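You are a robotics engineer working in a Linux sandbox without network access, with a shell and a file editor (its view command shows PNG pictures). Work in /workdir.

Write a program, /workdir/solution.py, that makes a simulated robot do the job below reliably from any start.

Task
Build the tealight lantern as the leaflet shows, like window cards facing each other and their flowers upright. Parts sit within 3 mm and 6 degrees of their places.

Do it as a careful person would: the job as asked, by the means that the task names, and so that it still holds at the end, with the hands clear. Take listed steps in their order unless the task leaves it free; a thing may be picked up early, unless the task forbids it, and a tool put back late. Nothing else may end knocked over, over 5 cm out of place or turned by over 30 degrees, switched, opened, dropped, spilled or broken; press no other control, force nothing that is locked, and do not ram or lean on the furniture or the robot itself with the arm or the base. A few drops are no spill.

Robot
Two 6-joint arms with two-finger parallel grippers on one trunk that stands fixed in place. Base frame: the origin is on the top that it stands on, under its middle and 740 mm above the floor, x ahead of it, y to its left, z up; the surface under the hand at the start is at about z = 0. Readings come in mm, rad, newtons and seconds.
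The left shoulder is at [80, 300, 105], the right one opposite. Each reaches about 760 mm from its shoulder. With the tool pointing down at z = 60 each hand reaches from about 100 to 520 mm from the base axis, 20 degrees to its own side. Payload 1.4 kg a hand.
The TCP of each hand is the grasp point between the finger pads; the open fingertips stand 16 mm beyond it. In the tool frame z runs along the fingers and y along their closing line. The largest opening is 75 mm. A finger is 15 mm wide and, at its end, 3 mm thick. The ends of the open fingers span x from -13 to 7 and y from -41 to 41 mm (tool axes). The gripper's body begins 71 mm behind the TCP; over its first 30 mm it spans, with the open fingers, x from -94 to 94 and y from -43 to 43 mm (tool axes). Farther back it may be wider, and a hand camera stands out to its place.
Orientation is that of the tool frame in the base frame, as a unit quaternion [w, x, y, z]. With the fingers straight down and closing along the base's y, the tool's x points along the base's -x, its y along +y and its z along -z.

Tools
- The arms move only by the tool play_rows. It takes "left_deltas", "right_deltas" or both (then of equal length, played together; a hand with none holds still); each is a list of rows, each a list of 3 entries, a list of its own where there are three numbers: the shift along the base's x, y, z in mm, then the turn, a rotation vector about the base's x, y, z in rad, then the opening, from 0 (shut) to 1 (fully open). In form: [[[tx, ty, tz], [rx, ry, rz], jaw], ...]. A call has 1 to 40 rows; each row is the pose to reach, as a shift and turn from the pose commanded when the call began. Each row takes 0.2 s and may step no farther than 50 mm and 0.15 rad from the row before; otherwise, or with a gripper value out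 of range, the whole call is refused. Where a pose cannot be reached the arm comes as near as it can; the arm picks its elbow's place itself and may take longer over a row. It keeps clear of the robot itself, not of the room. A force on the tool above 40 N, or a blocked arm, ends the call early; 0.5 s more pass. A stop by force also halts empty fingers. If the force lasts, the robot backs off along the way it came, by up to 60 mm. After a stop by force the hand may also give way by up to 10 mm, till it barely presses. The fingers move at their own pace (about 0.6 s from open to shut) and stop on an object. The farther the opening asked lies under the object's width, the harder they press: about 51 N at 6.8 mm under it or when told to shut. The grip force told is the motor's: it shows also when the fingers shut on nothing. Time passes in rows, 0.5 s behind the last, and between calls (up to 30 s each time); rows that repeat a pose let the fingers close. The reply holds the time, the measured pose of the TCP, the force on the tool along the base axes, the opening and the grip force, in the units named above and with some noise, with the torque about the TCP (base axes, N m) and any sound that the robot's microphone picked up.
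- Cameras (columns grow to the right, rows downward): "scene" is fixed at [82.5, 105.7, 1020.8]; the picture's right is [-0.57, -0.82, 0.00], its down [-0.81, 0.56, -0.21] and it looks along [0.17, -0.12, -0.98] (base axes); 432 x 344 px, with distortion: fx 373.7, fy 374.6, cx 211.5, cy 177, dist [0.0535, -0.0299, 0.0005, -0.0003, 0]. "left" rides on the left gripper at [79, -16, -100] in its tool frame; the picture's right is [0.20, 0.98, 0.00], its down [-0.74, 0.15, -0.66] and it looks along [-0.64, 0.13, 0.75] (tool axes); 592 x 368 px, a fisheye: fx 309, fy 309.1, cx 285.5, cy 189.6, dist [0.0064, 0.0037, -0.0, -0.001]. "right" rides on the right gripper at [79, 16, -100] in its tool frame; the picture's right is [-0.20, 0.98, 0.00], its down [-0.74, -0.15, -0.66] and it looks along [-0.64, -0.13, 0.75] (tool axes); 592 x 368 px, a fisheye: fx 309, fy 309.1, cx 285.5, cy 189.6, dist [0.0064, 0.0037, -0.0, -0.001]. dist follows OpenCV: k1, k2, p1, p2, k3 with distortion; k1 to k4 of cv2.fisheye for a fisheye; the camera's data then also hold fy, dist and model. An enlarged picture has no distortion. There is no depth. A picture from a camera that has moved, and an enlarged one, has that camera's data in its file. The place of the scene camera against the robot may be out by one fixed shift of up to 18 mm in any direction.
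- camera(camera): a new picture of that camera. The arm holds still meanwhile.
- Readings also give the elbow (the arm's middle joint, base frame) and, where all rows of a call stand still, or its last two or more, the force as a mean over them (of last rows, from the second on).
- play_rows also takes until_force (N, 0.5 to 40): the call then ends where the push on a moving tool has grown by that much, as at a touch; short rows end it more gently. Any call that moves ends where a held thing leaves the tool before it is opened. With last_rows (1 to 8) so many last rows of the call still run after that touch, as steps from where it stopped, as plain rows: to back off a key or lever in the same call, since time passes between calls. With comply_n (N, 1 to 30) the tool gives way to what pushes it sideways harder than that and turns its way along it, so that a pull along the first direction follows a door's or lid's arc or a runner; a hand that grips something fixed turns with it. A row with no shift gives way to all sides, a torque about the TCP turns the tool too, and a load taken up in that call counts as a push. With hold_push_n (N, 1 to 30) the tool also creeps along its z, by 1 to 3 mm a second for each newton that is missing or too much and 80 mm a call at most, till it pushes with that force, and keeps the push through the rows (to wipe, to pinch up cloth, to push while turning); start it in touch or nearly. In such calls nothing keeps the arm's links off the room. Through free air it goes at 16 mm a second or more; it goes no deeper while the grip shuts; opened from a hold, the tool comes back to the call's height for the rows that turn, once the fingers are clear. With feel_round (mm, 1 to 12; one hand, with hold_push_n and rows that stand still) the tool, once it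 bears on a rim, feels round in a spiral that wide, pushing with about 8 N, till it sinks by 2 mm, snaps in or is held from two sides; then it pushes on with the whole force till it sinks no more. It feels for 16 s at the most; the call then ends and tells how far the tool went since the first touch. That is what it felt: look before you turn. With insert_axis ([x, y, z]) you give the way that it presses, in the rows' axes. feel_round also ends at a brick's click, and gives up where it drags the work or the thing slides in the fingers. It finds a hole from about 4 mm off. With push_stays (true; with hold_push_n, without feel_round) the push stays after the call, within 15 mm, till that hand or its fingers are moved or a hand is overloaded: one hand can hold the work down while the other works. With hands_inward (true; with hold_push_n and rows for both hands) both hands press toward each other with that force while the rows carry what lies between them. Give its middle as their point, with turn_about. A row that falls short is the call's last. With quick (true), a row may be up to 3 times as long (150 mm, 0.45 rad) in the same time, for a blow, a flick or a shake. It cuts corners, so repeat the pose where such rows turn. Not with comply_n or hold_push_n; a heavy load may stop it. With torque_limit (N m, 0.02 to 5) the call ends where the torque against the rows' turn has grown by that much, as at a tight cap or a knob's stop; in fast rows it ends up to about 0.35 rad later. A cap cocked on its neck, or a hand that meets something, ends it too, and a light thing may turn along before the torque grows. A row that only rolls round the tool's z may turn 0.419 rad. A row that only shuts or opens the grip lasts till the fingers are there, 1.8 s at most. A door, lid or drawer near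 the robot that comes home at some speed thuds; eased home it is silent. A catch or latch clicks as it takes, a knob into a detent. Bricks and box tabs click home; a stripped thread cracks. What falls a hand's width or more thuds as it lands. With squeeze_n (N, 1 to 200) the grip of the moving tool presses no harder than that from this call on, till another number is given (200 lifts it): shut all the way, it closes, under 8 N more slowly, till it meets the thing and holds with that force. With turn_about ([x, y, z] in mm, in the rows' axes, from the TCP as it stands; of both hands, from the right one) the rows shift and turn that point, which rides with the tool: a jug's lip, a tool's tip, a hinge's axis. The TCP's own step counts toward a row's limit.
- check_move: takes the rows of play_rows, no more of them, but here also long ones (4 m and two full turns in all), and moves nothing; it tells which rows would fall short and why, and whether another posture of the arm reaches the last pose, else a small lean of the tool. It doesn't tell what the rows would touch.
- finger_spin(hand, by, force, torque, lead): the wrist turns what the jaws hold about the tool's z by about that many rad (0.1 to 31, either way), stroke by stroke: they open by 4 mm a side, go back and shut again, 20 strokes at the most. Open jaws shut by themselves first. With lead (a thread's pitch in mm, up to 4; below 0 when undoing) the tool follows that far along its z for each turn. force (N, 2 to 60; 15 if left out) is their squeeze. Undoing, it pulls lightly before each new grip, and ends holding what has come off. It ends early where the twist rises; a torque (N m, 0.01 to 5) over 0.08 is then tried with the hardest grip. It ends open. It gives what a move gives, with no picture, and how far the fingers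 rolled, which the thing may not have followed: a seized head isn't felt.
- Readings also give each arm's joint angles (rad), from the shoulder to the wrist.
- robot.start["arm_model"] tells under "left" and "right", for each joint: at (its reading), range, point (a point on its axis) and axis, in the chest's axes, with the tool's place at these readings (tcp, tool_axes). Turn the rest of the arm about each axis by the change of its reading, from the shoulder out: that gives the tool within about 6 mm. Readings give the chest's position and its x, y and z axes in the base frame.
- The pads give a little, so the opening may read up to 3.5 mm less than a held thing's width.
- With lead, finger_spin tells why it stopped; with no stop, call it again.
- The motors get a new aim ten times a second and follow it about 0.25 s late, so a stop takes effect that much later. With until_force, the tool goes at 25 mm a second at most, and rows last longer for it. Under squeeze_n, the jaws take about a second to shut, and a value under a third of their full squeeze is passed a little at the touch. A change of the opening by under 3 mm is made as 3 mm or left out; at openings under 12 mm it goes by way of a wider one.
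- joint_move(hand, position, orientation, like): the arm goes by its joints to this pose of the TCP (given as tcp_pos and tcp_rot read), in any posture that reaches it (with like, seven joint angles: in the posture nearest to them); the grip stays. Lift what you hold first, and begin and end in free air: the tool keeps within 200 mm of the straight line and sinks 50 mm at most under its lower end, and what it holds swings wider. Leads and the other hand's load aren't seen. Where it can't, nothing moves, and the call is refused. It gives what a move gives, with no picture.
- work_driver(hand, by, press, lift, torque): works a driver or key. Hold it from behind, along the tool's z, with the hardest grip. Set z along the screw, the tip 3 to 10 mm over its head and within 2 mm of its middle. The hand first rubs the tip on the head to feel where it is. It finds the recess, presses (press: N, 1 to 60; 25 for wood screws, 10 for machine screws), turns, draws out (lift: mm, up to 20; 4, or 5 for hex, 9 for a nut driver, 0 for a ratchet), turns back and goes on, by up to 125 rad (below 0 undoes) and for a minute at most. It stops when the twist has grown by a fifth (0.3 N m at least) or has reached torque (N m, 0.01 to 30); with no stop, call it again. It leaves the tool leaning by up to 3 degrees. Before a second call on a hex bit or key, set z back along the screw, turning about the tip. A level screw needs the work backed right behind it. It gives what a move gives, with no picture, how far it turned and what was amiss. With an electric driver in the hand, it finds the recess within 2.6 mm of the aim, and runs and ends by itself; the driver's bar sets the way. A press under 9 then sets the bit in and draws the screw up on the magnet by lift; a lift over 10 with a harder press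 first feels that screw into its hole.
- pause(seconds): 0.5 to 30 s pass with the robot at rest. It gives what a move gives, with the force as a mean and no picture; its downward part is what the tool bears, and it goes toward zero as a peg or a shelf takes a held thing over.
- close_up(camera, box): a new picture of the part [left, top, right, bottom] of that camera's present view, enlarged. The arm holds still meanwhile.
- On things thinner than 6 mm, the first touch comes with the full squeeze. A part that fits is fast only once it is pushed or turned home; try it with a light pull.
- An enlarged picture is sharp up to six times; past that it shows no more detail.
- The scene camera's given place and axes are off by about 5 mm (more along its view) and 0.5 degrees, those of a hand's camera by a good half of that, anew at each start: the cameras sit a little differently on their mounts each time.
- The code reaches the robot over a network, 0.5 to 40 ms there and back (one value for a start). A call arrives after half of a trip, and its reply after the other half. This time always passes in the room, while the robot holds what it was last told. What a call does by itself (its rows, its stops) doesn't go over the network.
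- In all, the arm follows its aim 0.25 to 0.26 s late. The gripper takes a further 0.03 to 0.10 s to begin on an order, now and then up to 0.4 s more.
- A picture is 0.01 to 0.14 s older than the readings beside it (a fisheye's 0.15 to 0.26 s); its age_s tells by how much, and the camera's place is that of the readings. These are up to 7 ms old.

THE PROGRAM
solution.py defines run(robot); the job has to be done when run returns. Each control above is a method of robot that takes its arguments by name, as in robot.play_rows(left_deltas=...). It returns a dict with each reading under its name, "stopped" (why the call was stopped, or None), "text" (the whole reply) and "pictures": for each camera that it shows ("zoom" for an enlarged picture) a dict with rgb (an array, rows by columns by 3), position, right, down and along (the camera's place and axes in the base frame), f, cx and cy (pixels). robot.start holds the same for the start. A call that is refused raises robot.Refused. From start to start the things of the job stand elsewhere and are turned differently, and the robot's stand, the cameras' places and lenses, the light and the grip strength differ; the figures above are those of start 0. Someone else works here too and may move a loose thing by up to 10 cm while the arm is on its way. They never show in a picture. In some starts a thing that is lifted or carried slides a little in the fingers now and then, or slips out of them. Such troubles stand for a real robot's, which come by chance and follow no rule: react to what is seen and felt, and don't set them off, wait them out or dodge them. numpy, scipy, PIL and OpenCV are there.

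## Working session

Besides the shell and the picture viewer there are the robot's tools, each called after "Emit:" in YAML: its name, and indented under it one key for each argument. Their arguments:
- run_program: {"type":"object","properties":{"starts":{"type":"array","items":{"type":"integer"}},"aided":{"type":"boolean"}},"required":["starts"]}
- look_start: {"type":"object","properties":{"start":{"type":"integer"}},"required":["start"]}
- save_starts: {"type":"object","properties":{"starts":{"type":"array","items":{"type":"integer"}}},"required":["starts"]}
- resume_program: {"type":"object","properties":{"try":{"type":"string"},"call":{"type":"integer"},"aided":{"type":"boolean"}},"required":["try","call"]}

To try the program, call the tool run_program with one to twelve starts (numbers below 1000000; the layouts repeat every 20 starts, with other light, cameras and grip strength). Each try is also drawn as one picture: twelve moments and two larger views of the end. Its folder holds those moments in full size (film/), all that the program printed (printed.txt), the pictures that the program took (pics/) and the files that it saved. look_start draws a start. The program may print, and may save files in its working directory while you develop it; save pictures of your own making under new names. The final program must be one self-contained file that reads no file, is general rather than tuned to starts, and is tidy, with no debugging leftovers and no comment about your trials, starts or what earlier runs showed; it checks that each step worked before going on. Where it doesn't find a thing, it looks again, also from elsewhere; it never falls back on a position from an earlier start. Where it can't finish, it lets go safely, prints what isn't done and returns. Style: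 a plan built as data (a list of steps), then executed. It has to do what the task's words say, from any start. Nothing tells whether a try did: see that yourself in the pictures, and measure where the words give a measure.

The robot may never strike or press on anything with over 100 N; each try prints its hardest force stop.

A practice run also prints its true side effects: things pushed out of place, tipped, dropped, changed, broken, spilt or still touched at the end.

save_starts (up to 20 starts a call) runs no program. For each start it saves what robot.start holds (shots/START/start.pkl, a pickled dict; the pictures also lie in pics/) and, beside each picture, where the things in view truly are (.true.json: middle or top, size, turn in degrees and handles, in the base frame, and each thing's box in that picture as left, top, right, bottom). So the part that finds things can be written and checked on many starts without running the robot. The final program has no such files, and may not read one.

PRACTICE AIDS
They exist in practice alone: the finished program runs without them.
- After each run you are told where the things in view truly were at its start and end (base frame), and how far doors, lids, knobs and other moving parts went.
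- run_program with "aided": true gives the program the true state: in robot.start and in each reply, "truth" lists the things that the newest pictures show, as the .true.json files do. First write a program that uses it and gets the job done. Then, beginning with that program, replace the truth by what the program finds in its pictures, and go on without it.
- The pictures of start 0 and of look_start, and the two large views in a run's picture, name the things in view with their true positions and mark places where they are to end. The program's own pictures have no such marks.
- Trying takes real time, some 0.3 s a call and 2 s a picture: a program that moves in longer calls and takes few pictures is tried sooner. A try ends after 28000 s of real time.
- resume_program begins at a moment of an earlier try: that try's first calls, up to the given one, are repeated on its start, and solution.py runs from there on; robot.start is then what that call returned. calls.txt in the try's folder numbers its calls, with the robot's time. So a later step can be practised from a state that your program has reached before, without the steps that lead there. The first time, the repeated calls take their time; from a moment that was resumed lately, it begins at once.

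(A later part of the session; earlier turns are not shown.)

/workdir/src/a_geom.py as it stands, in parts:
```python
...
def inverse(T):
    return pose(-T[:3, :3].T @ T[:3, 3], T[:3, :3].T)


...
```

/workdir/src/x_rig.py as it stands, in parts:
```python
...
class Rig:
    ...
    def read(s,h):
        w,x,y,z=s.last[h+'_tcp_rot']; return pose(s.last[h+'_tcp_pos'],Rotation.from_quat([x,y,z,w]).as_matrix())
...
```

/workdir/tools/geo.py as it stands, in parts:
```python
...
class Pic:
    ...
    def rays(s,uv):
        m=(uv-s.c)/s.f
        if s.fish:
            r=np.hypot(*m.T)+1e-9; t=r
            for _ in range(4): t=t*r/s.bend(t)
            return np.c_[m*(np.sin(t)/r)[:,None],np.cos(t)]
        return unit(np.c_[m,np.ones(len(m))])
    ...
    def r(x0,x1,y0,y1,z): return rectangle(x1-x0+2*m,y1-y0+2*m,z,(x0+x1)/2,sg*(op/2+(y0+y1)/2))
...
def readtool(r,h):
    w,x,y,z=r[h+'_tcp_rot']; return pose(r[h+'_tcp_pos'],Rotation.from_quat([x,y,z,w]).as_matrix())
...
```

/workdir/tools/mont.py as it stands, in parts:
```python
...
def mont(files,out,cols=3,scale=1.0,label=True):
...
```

```bash
cd /workdir
python3 - <<'EOF'
exec(open('/workdir/tools/geo.py').read())
import sys; sys.path.insert(0,'tools'); from mont import mont
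ims=[];acc=0
for s in range(20):
    d=pickle.load(open(f'shots/{s}/start.pkl','rb')); p=d['pictures']['left']; ims.append(p['rgb'][100:340,60:490,::-1].copy())
    if s<20: print(s,p['f'],p['cx'],p['cy'],p['rgb'].shape,p['model'],(inverse(readtool(d,'left'))@Pic(p).read)[:3,3],d['pictures']['right']['f'],d['pictures']['right']['cx'])
log=pickle.load(open('runs/005_start10/log.pkl','rb'))
c=[r['pictures']['right']['rgb'][100:340,60:490,::-1].copy() for n,k,r,_ in log if n=='camera']
mont([ims[0],ims[3],ims[8],c[-4]],'pics/m.png',2,2)
# mast foot
for s,uv in ((9,(643-432,975-688)),(14,(224,650-344)),(0,(262,258))):
    p=pickle.load(open(f'shots/{s}/start.pkl','rb'))['pictures']['scene']; P=Pic(p); r=P.read[:3,:3]@P.rays(np.array([uv],float))[0]; print(p['position']+r*(40-p['position'][2])/r[2])
EOF
```

```text
0 309.0 285.5 189.6 (368, 592, 3) fisheye [  78.83  -16.09 -100.77] 309.0 285.5
1 309.0 285.5 189.6 (368, 592, 3) fisheye [  78.76  -15.99 -100.49] 309.0 285.5
2 309.0 285.5 189.6 (368, 592, 3) fisheye [  78.7   -16.35 -100.81] 309.0 285.5
3 309.0 285.5 189.6 (368, 592, 3) fisheye [  79.07  -16.49 -100.49] 309.0 285.5
4 309.0 285.5 189.6 (368, 592, 3) fisheye [  78.87  -16.29 -100.66] 309.0 285.5
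5 309.0 285.5 189.6 (368, 592, 3) fisheye [  78.86  -16.66 -100.57] 309.0 285.5
6 309.0 285.5 189.6 (368, 592, 3) fisheye [  78.8   -16.53 -100.45] 309.0 285.5
7 309.0 285.5 189.6 (368, 592, 3) fisheye [  78.67  -16.09 -100.72] 309.0 285.5
8 309.0 285.5 189.6 (368, 592, 3) fisheye [ 77.66 -15.98 -98.88] 309.0 285.5
9 309.0 285.5 189.6 (368, 592, 3) fisheye [  79.07  -15.89 -100.42] 309.0 285.5
10 309.0 285.5 189.6 (368, 592, 3) fisheye [  78.67  -16.2  -100.9 ] 309.0 285.5
11 309.0 285.5 189.6 (368, 592, 3) fisheye [  78.66  -16.29 -100.35] 309.0 285.5
12 309.0 285.5 189.6 (368, 592, 3) fisheye [  78.67  -16.39 -100.38] 309.0 285.5
13 309.0 285.5 189.6 (368, 592, 3) fisheye [  78.64  -16.35 -100.47] 309.0 285.5
14 309.0 285.5 189.6 (368, 592, 3) fisheye [  78.84  -16.35 -100.31] 309.0 285.5
15 309.0 285.5 189.6 (368, 592, 3) fisheye [  78.63  -16.35 -100.47] 309.0 285.5
16 309.0 285.5 189.6 (368, 592, 3) fisheye [  79.    -16.34 -100.98] 309.0 285.5
17 309.0 285.5 189.6 (368, 592, 3) fisheye [  78.83  -16.25 -100.35] 309.0 285.5
18 309.0 285.5 189.6 (368, 592, 3) fisheye [  79.03  -16.15 -100.68] 309.0 285.5
19 309.0 285.5 189.6 (368, 592, 3) fisheye [  78.87  -16.5  -100.69] 309.0 285.5
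[ 2.61 -2.38 40.  ]
[ 8.48 11.5  40.  ]
[ 5.75  1.26 40.  ]
```

View /workdir/pics/m.png

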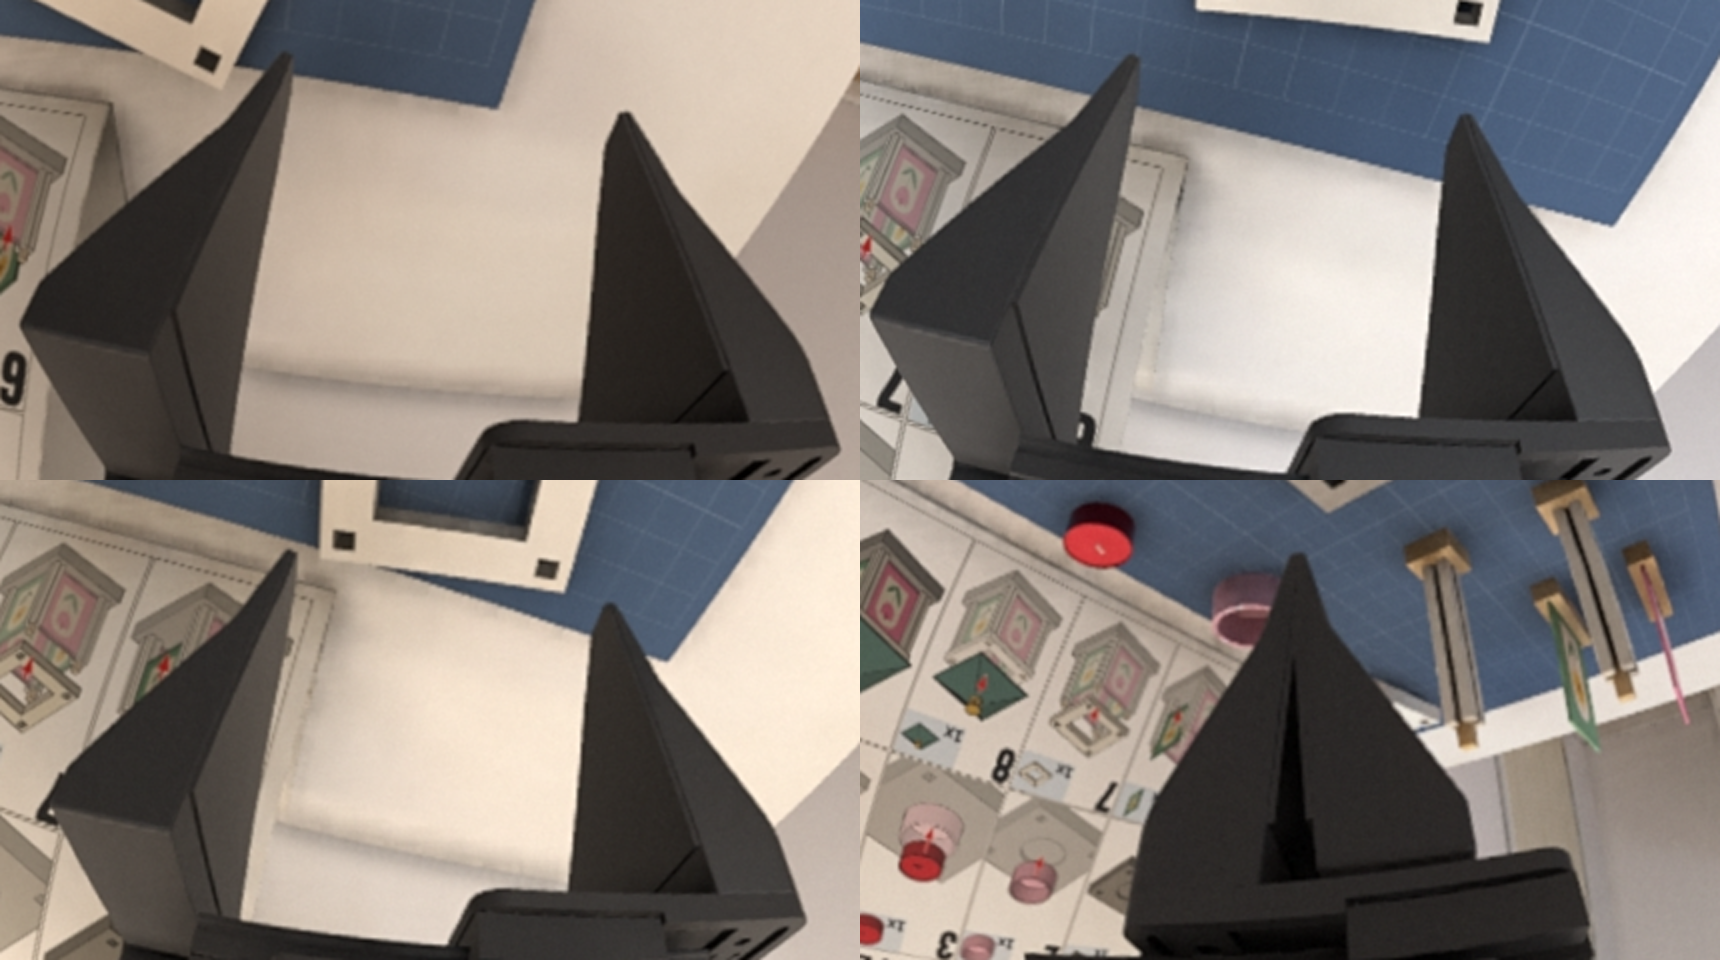

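```bash
cd /workdir && ls -la . src tools runs && cat src/a_geom.py
```

```text
.:
total 44
drwxr-xr-x  8 agent agent 4096 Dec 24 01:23 .
drwxr-xr-x 22 root  root  4096 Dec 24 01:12 ..
drwxr-xr-x  2 agent agent 4096 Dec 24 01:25 pics
drwxr-xr-x  9 agent agent 4096 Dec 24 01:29 runs
drwxr-xr-x 22 agent agent 4096 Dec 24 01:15 shots
-rw-r--r--  1 agent agent 7368 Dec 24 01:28 solution.py
drwxr-xr-x  2 agent agent 4096 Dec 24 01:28 src
drwxr-xr-x  3 agent agent 4096 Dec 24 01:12 start0
drwxr-xr-x  2 agent agent 4096 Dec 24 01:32 tools

runs:
total 82876
drwxr-xr-x 9 agent agent     4096 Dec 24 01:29 .
drwxr-xr-x 8 agent agent     4096 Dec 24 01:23 ..
drwxr-xr-x 3 agent agent     4096 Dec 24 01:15 002_start1
drwxr-xr-x 4 agent agent     4096 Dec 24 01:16 003_start0
drwxr-xr-x 4 agent agent     4096 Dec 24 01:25 004_start0
drwxr-xr-x 4 agent agent     4096 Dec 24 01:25 004_start1
drwxr-xr-x 4 agent agent     4096 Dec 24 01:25 005_start10
drwxr-xr-x 4 agent agent     4096 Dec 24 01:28 006_start0
drwxr-xr-x 4 agent agent     4096 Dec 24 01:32 007_start0
-rw-r--r-- 1 agent agent 84826393 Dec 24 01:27 ba.pkl

src:
total 36
drwxr-xr-x 2 agent agent 4096 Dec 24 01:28 .
drwxr-xr-x 8 agent agent 4096 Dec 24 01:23 ..
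-rw-r--r-- 1 agent agent 3960 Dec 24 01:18 a_geom.py
-rw-r--r-- 1 agent agent 5004 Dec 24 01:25 b_shapes.py
-rw-r--r-- 1 agent agent 3595 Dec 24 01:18 x_exp1.py
-rw-r--r-- 1 agent agent 2549 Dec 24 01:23 x_exp2.py
-rw-r--r-- 1 agent agent 1920 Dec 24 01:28 x_exp3.py
-rw-r--r-- 1 agent agent 1488 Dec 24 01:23 x_rig.py

tools:
total 48
drwxr-xr-x 2 agent agent 4096 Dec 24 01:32 .
drwxr-xr-x 8 agent agent 4096 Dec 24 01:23 ..
-rw-r--r-- 1 agent agent 7843 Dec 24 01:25 geo.py
-rw-r--r-- 1 agent agent 1254 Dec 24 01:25 geo1.py
-rw-r--r-- 1 agent agent 3741 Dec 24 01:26 geo2.py
-rw-r--r-- 1 agent agent 1833 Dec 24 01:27 kin1.py
-rw-r--r-- 1 agent agent 2025 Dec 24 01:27 kin2.py
-rw-r--r-- 1 agent agent  760 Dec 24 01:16 mont.py
-rw-r--r-- 1 agent agent  965 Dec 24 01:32 quant.py
-rw-r--r-- 1 agent agent 1232 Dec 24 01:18 reach.py
-rw-r--r-- 1 agent agent  803 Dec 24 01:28 stiff.py
import itertools
import math

import cv2
import numpy as np
from scipy.spatial.transform import Rotation

# ---------------------------------------------------------------- poses (4 x 4, mm)

X, Y, Z = np.eye(3)
DEG = math.pi / 180
HANDS = ("left", "right")


def rot(vector):
    return cv2.Rodrigues(np.asarray(vector, float))[0]


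def rotvec(matrix):
    return Rotation.from_matrix(matrix).as_rotvec()


def pose(position=(0, 0, 0), rotation=None):
    T = np.eye(4)
    T[:3, 3] = position
    if rotation is not None:
        T[:3, :3] = rotation
    return T


def flat_pose(x, y, z, yaw=0.0):
    return pose((x, y, z), rot(Z * yaw))


def inverse(T):
    return pose(-T[:3, :3].T @ T[:3, 3], T[:3, :3].T)


def apply(T, points):
    return np.asarray(points, float) @ T[:3, :3].T + T[:3, 3]


def shifted(T, shift):
    return pose(T[:3, 3] + shift, T[:3, :3])


def nudged(T, step):
    """T shifted by step[:3] and turned about its own origin by step[3:], in world axes."""
    return pose(T[:3, 3] + step[:3], rot(step[3:]) @ T[:3, :3])


def difference(goal, T):
    """The step for which nudged(T, step) is goal."""
    return np.r_[goal[:3, 3] - T[:3, 3], rotvec(goal[:3, :3] @ T[:3, :3].T)]


def norm(vector):
    return float(np.linalg.norm(vector))


def unit(vector):
    return vector / np.maximum(np.linalg.norm(vector, axis=-1, keepdims=True), 1e-12)


def yaw_of(T):
    return math.atan2(T[1, 0] - T[0, 1], T[0, 0] + T[1, 1])


def tilt_of(T):
    return math.acos(np.clip(T[2, 2], -1, 1))


def wrap(angle, period=2 * math.pi):
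    return (angle + period / 2) % period - period / 2


def tool_pose(position, heading, lean):
    """Fingers down, then leaned so that they point towards the heading; they close across it."""
    return pose(position, rot(Z * heading) @ rot(-Y * lean) @ np.diag([-1.0, 1.0, -1.0]))


# ---------------------------------------------------------------- kinematics

class Chain:
    """The six joints of one arm, from the model that the robot gives."""

    def __init__(self, model, chest):
        self.used = [i for i, axis in enumerate(model["axis"]) if any(axis)]
        self.at = np.array(model["at"])[self.used]
        self.low, self.high = np.array(model["range"])[self.used].T
        self.points = apply(chest, np.array(model["point"])[self.used])
        self.axes = unit(np.array(model["axis"])[self.used] @ chest[:3, :3].T)
        axes = Rotation.from_matrix(np.array(model["tool_axes"]).T).as_matrix()
        self.tool = chest @ pose(model["tcp"], axes)

    def frames(self, q):
        """The tool's pose, and a point and the axis of each joint."""
        R, p = np.eye(3), np.zeros(3)
        points, axes = np.empty((6, 3)), np.empty((6, 3))
        for j in range(6):
            points[j], axes[j] = R @ self.points[j] + p, R @ self.axes[j]
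            R = R @ rot(self.axes[j] * (q[j] - self.at[j]))
            p = points[j] - R @ self.points[j]
        return pose(p, R) @ self.tool, points, axes

    def forward(self, q):
        return self.frames(q)[0]

    def jacobian(self, q):
        T, points, axes = self.frames(q)
        return T, np.vstack([np.cross(axes, T[:3, 3] - points).T, axes.T])

    def solve(self, goal, seed=None, margin=0.0):
        """Joint angles for a tool pose that keep a margin to their ends, or None."""
        q = np.array(self.at if seed is None else seed, float)
        weight = np.array([1, 1, 1, 200, 200, 200.0])
        for _ in range(40):
            T, J = self.jacobian(q)
            error, J = difference(goal, T) * weight, J * weight[:, None]
            if norm(error) < 0.005:
                return q if self.slack(q) >= margin else None
            step = np.linalg.solve(J.T @ J + 4.0 * np.eye(6), J.T @ error)
            q = np.clip(q + step * min(1.0, 0.5 / np.abs(step).max()), self.low - 0.3, self.high + 0.3)
        return None

    def slack(self, q):
        return min((q - self.low).min(), (self.high - q).min())
```

```bash
cd /workdir && cat src/b_shapes.py && cat tools/geo.py && cat src/x_rig.py
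```

```text
# ---------------------------------------------------------------- shapes of the kit

# Rough colours of a surface that faces up and of one that faces sideways.
PAINT = {
    "room": ((210, 192, 172), (195, 180, 165)),
    "board": ((68, 81, 100), (40, 47, 60)),
    "stone": ((150, 136, 118), (76, 70, 63)),
    "shade": ((42, 38, 33), (42, 38, 33)),
    "white": ((235, 218, 195), (178, 165, 150)),
    "cream": ((240, 224, 200), (140, 130, 116)),
    "wood": ((212, 172, 120), (148, 116, 78)),
    "groove": ((75, 60, 40), (75, 60, 40)),
    "cherry": ((212, 58, 60), (60, 8, 14)),
    "rose": ((212, 160, 160), (138, 98, 106)),
    "rose inside": ((135, 88, 86), (122, 78, 80)),
    "green": ((96, 120, 100), (42, 58, 46)),
    "brass": ((220, 166, 70), (92, 72, 20)),
    "tulip": ((225, 135, 160), (170, 82, 114)),
    "daisy": ((140, 180, 135), (82, 124, 88)),
    "robot": ((52, 48, 44), (52, 48, 44)),
}


def rectangle(width, depth, z, x=0.0, y=0.0):
    return np.array([[x + a * width / 2, y + b * depth / 2, z] for a, b in ((1, 1), (-1, 1), (-1, -1), (1, -1))])


def circle(radius, z, x=0.0, sides=24):
    angles = np.arange(sides) * 2 * math.pi / sides
    radius *= 1 + (math.pi / sides) ** 2 / 3
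    return np.c_[x + radius * np.cos(angles), radius * np.sin(angles), np.full(sides, z)]


class Solid:
    """A convex body between a lower and an upper outline, with convex hollows cut out of it.

    shown names the edges to look for: t(op), b(ottom), s(ides). bevel is their radius."""

    def __init__(self, lower, upper, paint, shown="tbs", bevel=0.0, hollows=()):
        self.corners = np.vstack([lower, upper])
        self.paint, self.hollows = np.array(PAINT[paint], float), hollows
        self.is_robot = paint == "robot"
        next_lower, next_upper = np.roll(lower, -1, 0), np.roll(upper, -1, 0)
        sides = unit(np.cross(next_lower - lower + next_upper - upper, upper - lower + next_upper - next_lower))
        self.normals = np.vstack([sides, Z, -Z])
        self.offsets = (self.corners @ self.normals.T).max(0)
        up = np.tile(Z, (len(lower), 1))
        kinds = {"t": (upper, next_upper, sides, up), "b": (lower, next_lower, sides, -up),
                 "s": (lower, upper, sides, np.roll(sides, 1, 0))}
        self.edges = np.vstack([np.empty((0, 13))] + [hollow.edges * np.r_[[1] * 6, [-1] * 3, [1] * 4] for hollow in hollows]
                               + [np.c_[np.hstack(kinds[kind]), np.full(len(lower), bevel)] for kind in shown])

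    def span(self, origin, rays):
        """Where rays enter and leave, and through which faces."""
        slope = rays @ self.normals.T
        slope[np.abs(slope) < 1e-9] = 1e-9
        reach = (self.offsets - self.normals @ origin) / slope
        entering, leaving = np.where(slope < 0, reach, -np.inf), np.where(slope > 0, reach, np.inf)
        return entering.max(1), leaving.min(1), entering.argmax(1), leaving.argmin(1)

    def shade(self, facing_up):
        return self.paint[1] + np.clip(facing_up, 0, 1)[:, None] * (self.paint[0] - self.paint[1])

    def cast(self, origin, rays):
        """The depth (inf for a miss) and the colour that each ray meets."""
        near, far, face, _ = self.span(origin, rays)
        colour = self.shade(self.normals[face, 2])
        for hollow in self.hollows:
            start, end, _, wall = hollow.span(origin, rays)
            inside = (start <= near + 1e-3) & (near < end)
            near = np.where(inside, end + 1e-3, near)
            colour[inside] = hollow.shade(-hollow.normals[wall[inside], 2])
        return np.where((near < far) & (near > 0), near, np.inf), colour

    def distance(self, points):
        """A lower bound of the distance to points outside, below zero inside."""
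        gap = (points @ self.normals.T - self.offsets).max(1)
        for hollow in self.hollows:
            gap = np.maximum(gap, -(points @ hollow.normals[:-2].T - hollow.offsets[:-2]).max(1)
                             * (hollow.offsets[-1] >= self.offsets[-1]) - 1e3 * (hollow.offsets[-1] < self.offsets[-1]))
        return gap


def block(width, depth, bottom, top, paint, x=0.0, y=0.0, **more):
    return Solid(rectangle(width, depth, bottom, x, y), rectangle(width, depth, top, x, y), paint, **more)


def drum(radius, bottom, top, paint, x=0.0, **more):
    return Solid(circle(radius, bottom, x), circle(radius, top, x), paint, **more)


class Shape:
    def __init__(self, *solids):
        self.solids = solids
        self.edges = np.vstack([solid.edges for solid in solids])
        self.corners = np.vstack([solid.corners for solid in solids])
        self.low, self.high = self.corners.min(0), self.corners.max(0)
        self.middle = (self.low + self.high) / 2
        self.radius = norm(self.high - self.middle)
        self.bounds = block(*(self.high - self.low)[:2], self.low[2], self.high[2], "room", *self.middle[:2])

    def distance(self, points):
        return np.min([solid.distance(points) for solid in self.solids], axis=0)

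# offline: parametrised shapes + bundle adjustment for measuring the kit
exec(open('/workdir/src/a_geom.py').read()); exec(open('/workdir/src/b_shapes.py').read())
import pickle
np.set_printoptions(precision=2,suppress=True,linewidth=200)
C4=[(1,1),(-1,1),(-1,-1),(1,-1)]
G=dict(pitch=42,hole=9,rec=26,core=8,strip=6.2,pw=16,t1=108,plen=120,st=28,csw=14,csl=84,fo=62,fh=10,fp=42,fz=13,hr=25,hi=21,tr=19,th=15,eave=6,eave2=9,rt=38,rtw=26,kr=10,kz=54,cr=12,px=40,py=140,cx=65,cy=255,ct=2,cw=75)
def shapes(g):
    S={}
    S['base']=Shape(block(116,116,0,20,'stone',hollows=[block(g['hole'],g['hole'],6,20,'shade',a*g['pitch'],b*g['pitch'],shown='t') for a,b in C4]+[drum(g['rec'],16,20,'stone',shown='t')]))
    o=(g['pw']-g['strip'])/2
    S['post']=Shape(block(g['core'],g['core'],0,12,'wood',bevel=.7,shown='bs'),block(g['core'],g['core'],12,g['t1'],'groove',shown=''),block(g['core'],g['core'],g['t1'],g['plen'],'wood',bevel=.7,shown='ts'),*[block(g['strip'],g['strip'],12,g['t1'],'white',a*o,b*o,bevel=.7) for a,b in C4])
    S['board']=Shape(block(320,780,0,8,'board'),*[block(g['st'],g['st'],8,22,'wood',-35+a*g['px'],b*g['py']) for a,b in C4],*[block(g['csw'],g['csl'],8,22,'wood',-35-(a>0)*g['cx'],b*g['cy']) for a,b in C4])
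    for k in('tulip','daisy'): S[k]=Shape(block(g['ct'],g['cw'],0,94,k))
    S['frame']=Shape(block(104,104,0,g['fz'],'cream',hollows=[block(g['fo'],g['fo'],0,g['fz'],'cream',shown='tb')]+[block(g['fh'],g['fh'],0,g['fz'],'shade',a*g['fp'],b*g['fp'],shown='t') for a,b in C4]))
    S['holder']=Shape(drum(g['hr'],0,26,'rose',bevel=1,hollows=[drum(g['hi'],4,26,'rose inside',shown='t')]))
    S['tealight']=Shape(drum(g['tr'],0,g['th'],'cherry'))
    S['roof']=Shape(block(112,112,g['eave'],g['eave2'],'green',shown='t'),Solid(rectangle(112,112,g['eave2']),rectangle(g['rtw'],g['rtw'],g['rt']),'green',shown='s'),drum(g['kr'],g['rt'],g['kz'],'brass',shown='bs'),Solid(circle(g['cr'],g['kz']),circle(2,61),'brass',shown='bs'))
    return S
FEAT=np.array([[1/3,1/3,1/3],[.9,0,-.9],[-.65,1.3,-.65]])
class Pic:
    def __init__(s,p):
        s.rgb=p['rgb']; s.f=np.array([p['f'],p.get('fy',p['f'])]); s.c=np.array([p['cx'],p['cy']]); s.fish=p.get('model')=='fisheye'; s.k=p.get('dist')
        s.read=pose(p['position'],Rotation.from_matrix(np.array([p['right'],p['down'],p['along']]).T).as_matrix())
        s.feat=cv2.GaussianBlur((s.rgb@FEAT.T).astype(np.float32),(0,0),0.7)
    def bend(s,t): return t*(1+sum(s.k[i]*t**(2*i+2) for i in range(4)))
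    def project(s,P):
        if s.fish:
            r=np.hypot(P[:,0],P[:,1])+1e-9; return P[:,:2]*(s.bend(np.minimum(np.arctan2(r,P[:,2]),1.5))/r)[:,None]*s.f+s.c
        return P[:,:2]/np.maximum(P[:,2:],1e-3)*s.f+s.c
    def rays(s,uv):
        m=(uv-s.c)/s.f
        if s.fish:
            r=np.hypot(*m.T)+1e-9; t=r
            for _ in range(4): t=t*r/s.bend(t)
            return np.c_[m*(np.sin(t)/r)[:,None],np.cos(t)]
        return unit(np.c_[m,np.ones(len(m))])
    def inside(s,uv,m=3): return (uv>m).all(1)&(uv<np.array(s.rgb.shape[1::-1])-1-m).all(1)
def cast(bodies,o,rays):
    depth=np.full(len(rays),np.inf); col=np.tile(np.array(PAINT['room'][0],float),(len(rays),1))
    for sh,T in bodies:
        lo=apply(inverse(T),o); lr=rays@T[:3,:3]
        a,b,_,_=sh.bounds.span(lo,lr); idx=np.nonzero((a<b)&(b>0)&(a<depth))[0]
        if len(idx)==0: continue
        for so in sh.solids:
            d,c=so.cast(lo,lr[idx]); m=d<depth[idx]; depth[idx[m]]=d[m]; col[idx[m]]=c[m]
    return depth,col
def edgepts(sh,ei,t,lo):
    E=sh.edges[ei]; P=E[:,:3]+t[:,None]*(E[:,3:6]-E[:,:3]); d=unit(E[:,3:6]-E[:,:3]); v=unit(lo-P)
    n1,n2,r=E[:,6:9],E[:,9:12],E[:,12:]
    f1=(n1*v).sum(1)>0; f2=(n2*v).sum(1)>0
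    m=unit(np.cross(d,v)); m*=np.sign((m*(n1+n2)).sum(1))[:,None]
    m=np.where((f1&f2)[:,None],unit(n1+n2),m)
    return P,P+r*(m-n1-n2),d,f1|f2
def samples(pic,C,bodies,step=6):
    out=[]
    for bi,(sh,T) in enumerate(bodies):
        if not len(sh.edges): continue
        M=inverse(C)@T; lo=inverse(M)[:3,3]; E=sh.edges
        L=np.linalg.norm(E[:,3:6]-E[:,:3],axis=1); dist=np.linalg.norm((E[:,:3]+E[:,3:6])/2-lo,axis=1)
        n=np.clip(L/dist*pic.f[0]/step,1,80).astype(int); ei=np.repeat(np.arange(len(E)),n); t=np.concatenate([(np.arange(k)+.5)/k for k in n])
        P0,P,d,ok=edgepts(sh,ei,t,lo); uv=pic.project(apply(M,P)); ok&=pic.inside(uv)
        tg=unit(pic.project(apply(M,P+d*.1))-uv)
        out.append(np.c_[np.full(len(t),bi),ei,t,uv,-tg[:,1],tg[:,0],apply(M,P0),pic.project(apply(M,P0))][ok])
    S=np.vstack(out); R=C[:3,:3]; o=C[:3,3]
    d,_=cast(bodies,o,unit(S[:,7:10])@R.T); S=S[d>np.linalg.norm(S[:,7:10],axis=1)-1.0]
    ca=cast(bodies,o,pic.rays(S[:,10:12]-1.8*S[:,5:7])@R.T)[1]; cb=cast(bodies,o,pic.rays(S[:,10:12]+1.8*S[:,5:7])@R.T)[1]
    e=(cb-ca)@FEAT.T; ok=(np.linalg.norm(e,axis=1)>22)&(ca!=PAINT['robot'][0]).any(1)&(cb!=PAINT['robot'][0]).any(1)
    return S[ok],e[ok]
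def peaks(pic,uv,nr,e,W):
    s=np.arange(-W-2,W+3); tg=np.c_[nr[:,1],-nr[:,0]]; prof=0
    for k in(-1.5,0,1.5):
        m=(uv[:,None]+s[None,:,None]*nr[:,None]+k*tg[:,None]).astype(np.float32); prof=prof+cv2.remap(pic.feat,m,None,cv2.INTER_LINEAR,borderMode=cv2.BORDER_REPLICATE)/3
    d=prof[:,2:]-prof[:,:-2]; a=(d*unit(e)[:,None]).sum(2); cs=a/(np.linalg.norm(d,axis=2)+1e-6)
    l,c,r=a[:,:-2],a[:,1:-1],a[:,2:]
    q=np.clip((c-3)/(0.25*np.linalg.norm(e,axis=1)[:,None]),0,1)*np.clip((cs[:,1:-1]-.3)/.4,0,1)*((c>l)&(c>=r))
    return s[2:-2]+np.clip(.5*(l-r)/np.minimum(l-2*c+r,-1e-6),-.5,.5),q
def finger(sg,op,m=3):
    def r(x0,x1,y0,y1,z): return rectangle(x1-x0+2*m,y1-y0+2*m,z,(x0+x1)/2,sg*(op/2+(y0+y1)/2))
    return Solid(r(-75,7,0,22,-55),r(-6,6,0,3,16+m),'robot',shown='')
def gripper(op): return Shape(finger(1,op),finger(-1,op),block(110,op+55,-90,-50,'robot',-44,0,shown=''))
NAMES={'lantern base':'base','frosted holder':'holder','cherry tealight':'tealight','grooved post':'post','tulip window card':'tulip','daisy window card':'daisy','square frame':'frame','lantern roof':'roof','blue project board':'board'}
def truthposes(tr): return [[NAMES[t['name']],flat_pose(*t['centre'][:2],t['foot_top_z'][0],(t['yaw']+90)*DEG)] for t in tr if t['name'] in NAMES]
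def readtool(r,h):
    w,x,y,z=r[h+'_tcp_rot']; return pose(r[h+'_tcp_pos'],Rotation.from_quat([x,y,z,w]).as_matrix())
def camjac(pic,C,Pw,nr):
    f=lambda c:(pic.project(apply(inverse(c),Pw))*nr).sum(1)
    f0=f(C); h=np.array([.01]*3+[1e-4]*3)
    return np.array([(f(nudged(C,np.eye(6)[i]*h[i]))-f0)/h[i] for i in range(6)]).T
def locate(pic,C,bodies,mount,op,rng=np.random.default_rng(0),sched=((40,6,.04),(24,5,.02),(12,3,.01),(6,0,0),(4,0,0))):
    for W,sp,sr in sched:
        S,e=samples(pic,C,bodies+[(gripper(op),C@inverse(mount))]); pos,q=peaks(pic,S[:,3:5],S[:,5:7],e,W)
        J=camjac(pic,C,apply(C,S[:,7:10]),S[:,5:7]); x=np.zeros(6)
        if sp:
            P=np.diag([sp**2]*3+[sr**2]*3); rows=np.arange(len(S))
            for it in range(8):
                xs=rng.multivariate_normal(x,P,400); o=xs@J.T; sg=max(1.2,0.4*np.median(o.std(0)))
                sc=np.minimum(cv2.GaussianBlur(q,(0,1),sg,borderType=cv2.BORDER_CONSTANT)*sg*2.5,1); sc[:,[0,-1]]=0
                v=sc[rows,np.clip(np.rint(o).astype(int)+W,0,2*W)].sum(1); b=xs[np.argsort(-v)[:40]]
                P=0.7*((b-x).T@(b-x))/40+0.2*P; x=b.mean(0)
        for sg in(2,2,1.5,1,1):
            r=pos-(J@x)[:,None]; w=q*np.exp(-.5*(r/sg)**2); k=w.argmax(1); i=np.arange(len(k)); w=w[i,k]
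            x=np.linalg.solve(J.T@(J*w[:,None])+np.diag([.01]*3+[100]*3),J.T@(w*pos[i,k]))
        C=nudged(C,x)
    return C,S,w
def draw(pic,S,w,sc=1):
    im=cv2.resize(pic.rgb[:,:,::-1].copy(),None,fx=sc,fy=sc)
    for (u,v),k in zip((S[:,3:5]+.5)*sc-.5,w): cv2.circle(im,(int(u*16),int(v*16)),12,(0,255,0) if k>.3 else (0,0,255),-1,cv2.LINE_AA,4)
    return im
import pickle
class Rig:
    def __init__(s,robot):
        s.r=robot; s.log=[]; s.last=dict(robot.start)
        s.ch={h:Chain(robot.start['arm_model'][h],pose((0,0,105))) for h in HANDS}
        s.cmd={}; s.log.append(('start',{},robot.start,{}))
    def call(s,name,**k):
        r=getattr(s.r,name)(**k); s.last.update(r)
        s.log.append((name,k,r,{h:c.copy() for h,c in s.cmd.items()})); return r
    def read(s,h):
        w,x,y,z=s.last[h+'_tcp_rot']; return pose(s.last[h+'_tcp_pos'],Rotation.from_quat([x,y,z,w]).as_matrix())
    def q(s,h): return np.array(s.last[h+'_joint angles'])[s.ch[h].used]
    def jm(s,h,T):
        x,y,z,w=Rotation.from_matrix(T[:3,:3]).as_quat(); s.cmd[h]=T
        return s.call('joint_move',hand=h,position=T[:3,3].tolist(),orientation=[w,x,y,z])
    def rows(s,h,Ts,jaw=1,**k):
        rows=[]
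        for T in Ts:
            d=difference(T,s.cmd[h]); rows.append([d[:3].tolist(),d[3:].tolist(),jaw])
        s.cmd[h]=Ts[-1]
        return s.call('play_rows',**{h+'_deltas':rows},**k)
    def line(s,h,T,hold=2,jaw=1):
        d=difference(T,s.cmd[h]); n=int(max(norm(d[:3])/30,norm(d[3:])/0.12))+1
        return s.rows(h,[nudged(s.cmd[h],d*(i+1)/n) for i in range(n)]+[T]*hold,jaw)
    def show(s,h,tag):
        d=difference(s.read(h),s.cmd[h]); qc=s.ch[h].solve(s.cmd[h],s.q(h),-1)
        print(tag,s.last['clock'],'d',d[:3].round(1),(d[3:]/DEG).round(2),'dq',((s.q(h)-qc)*1000).round(0),'F',s.last[h+'_wrist_force'],s.last['stopped'])
```

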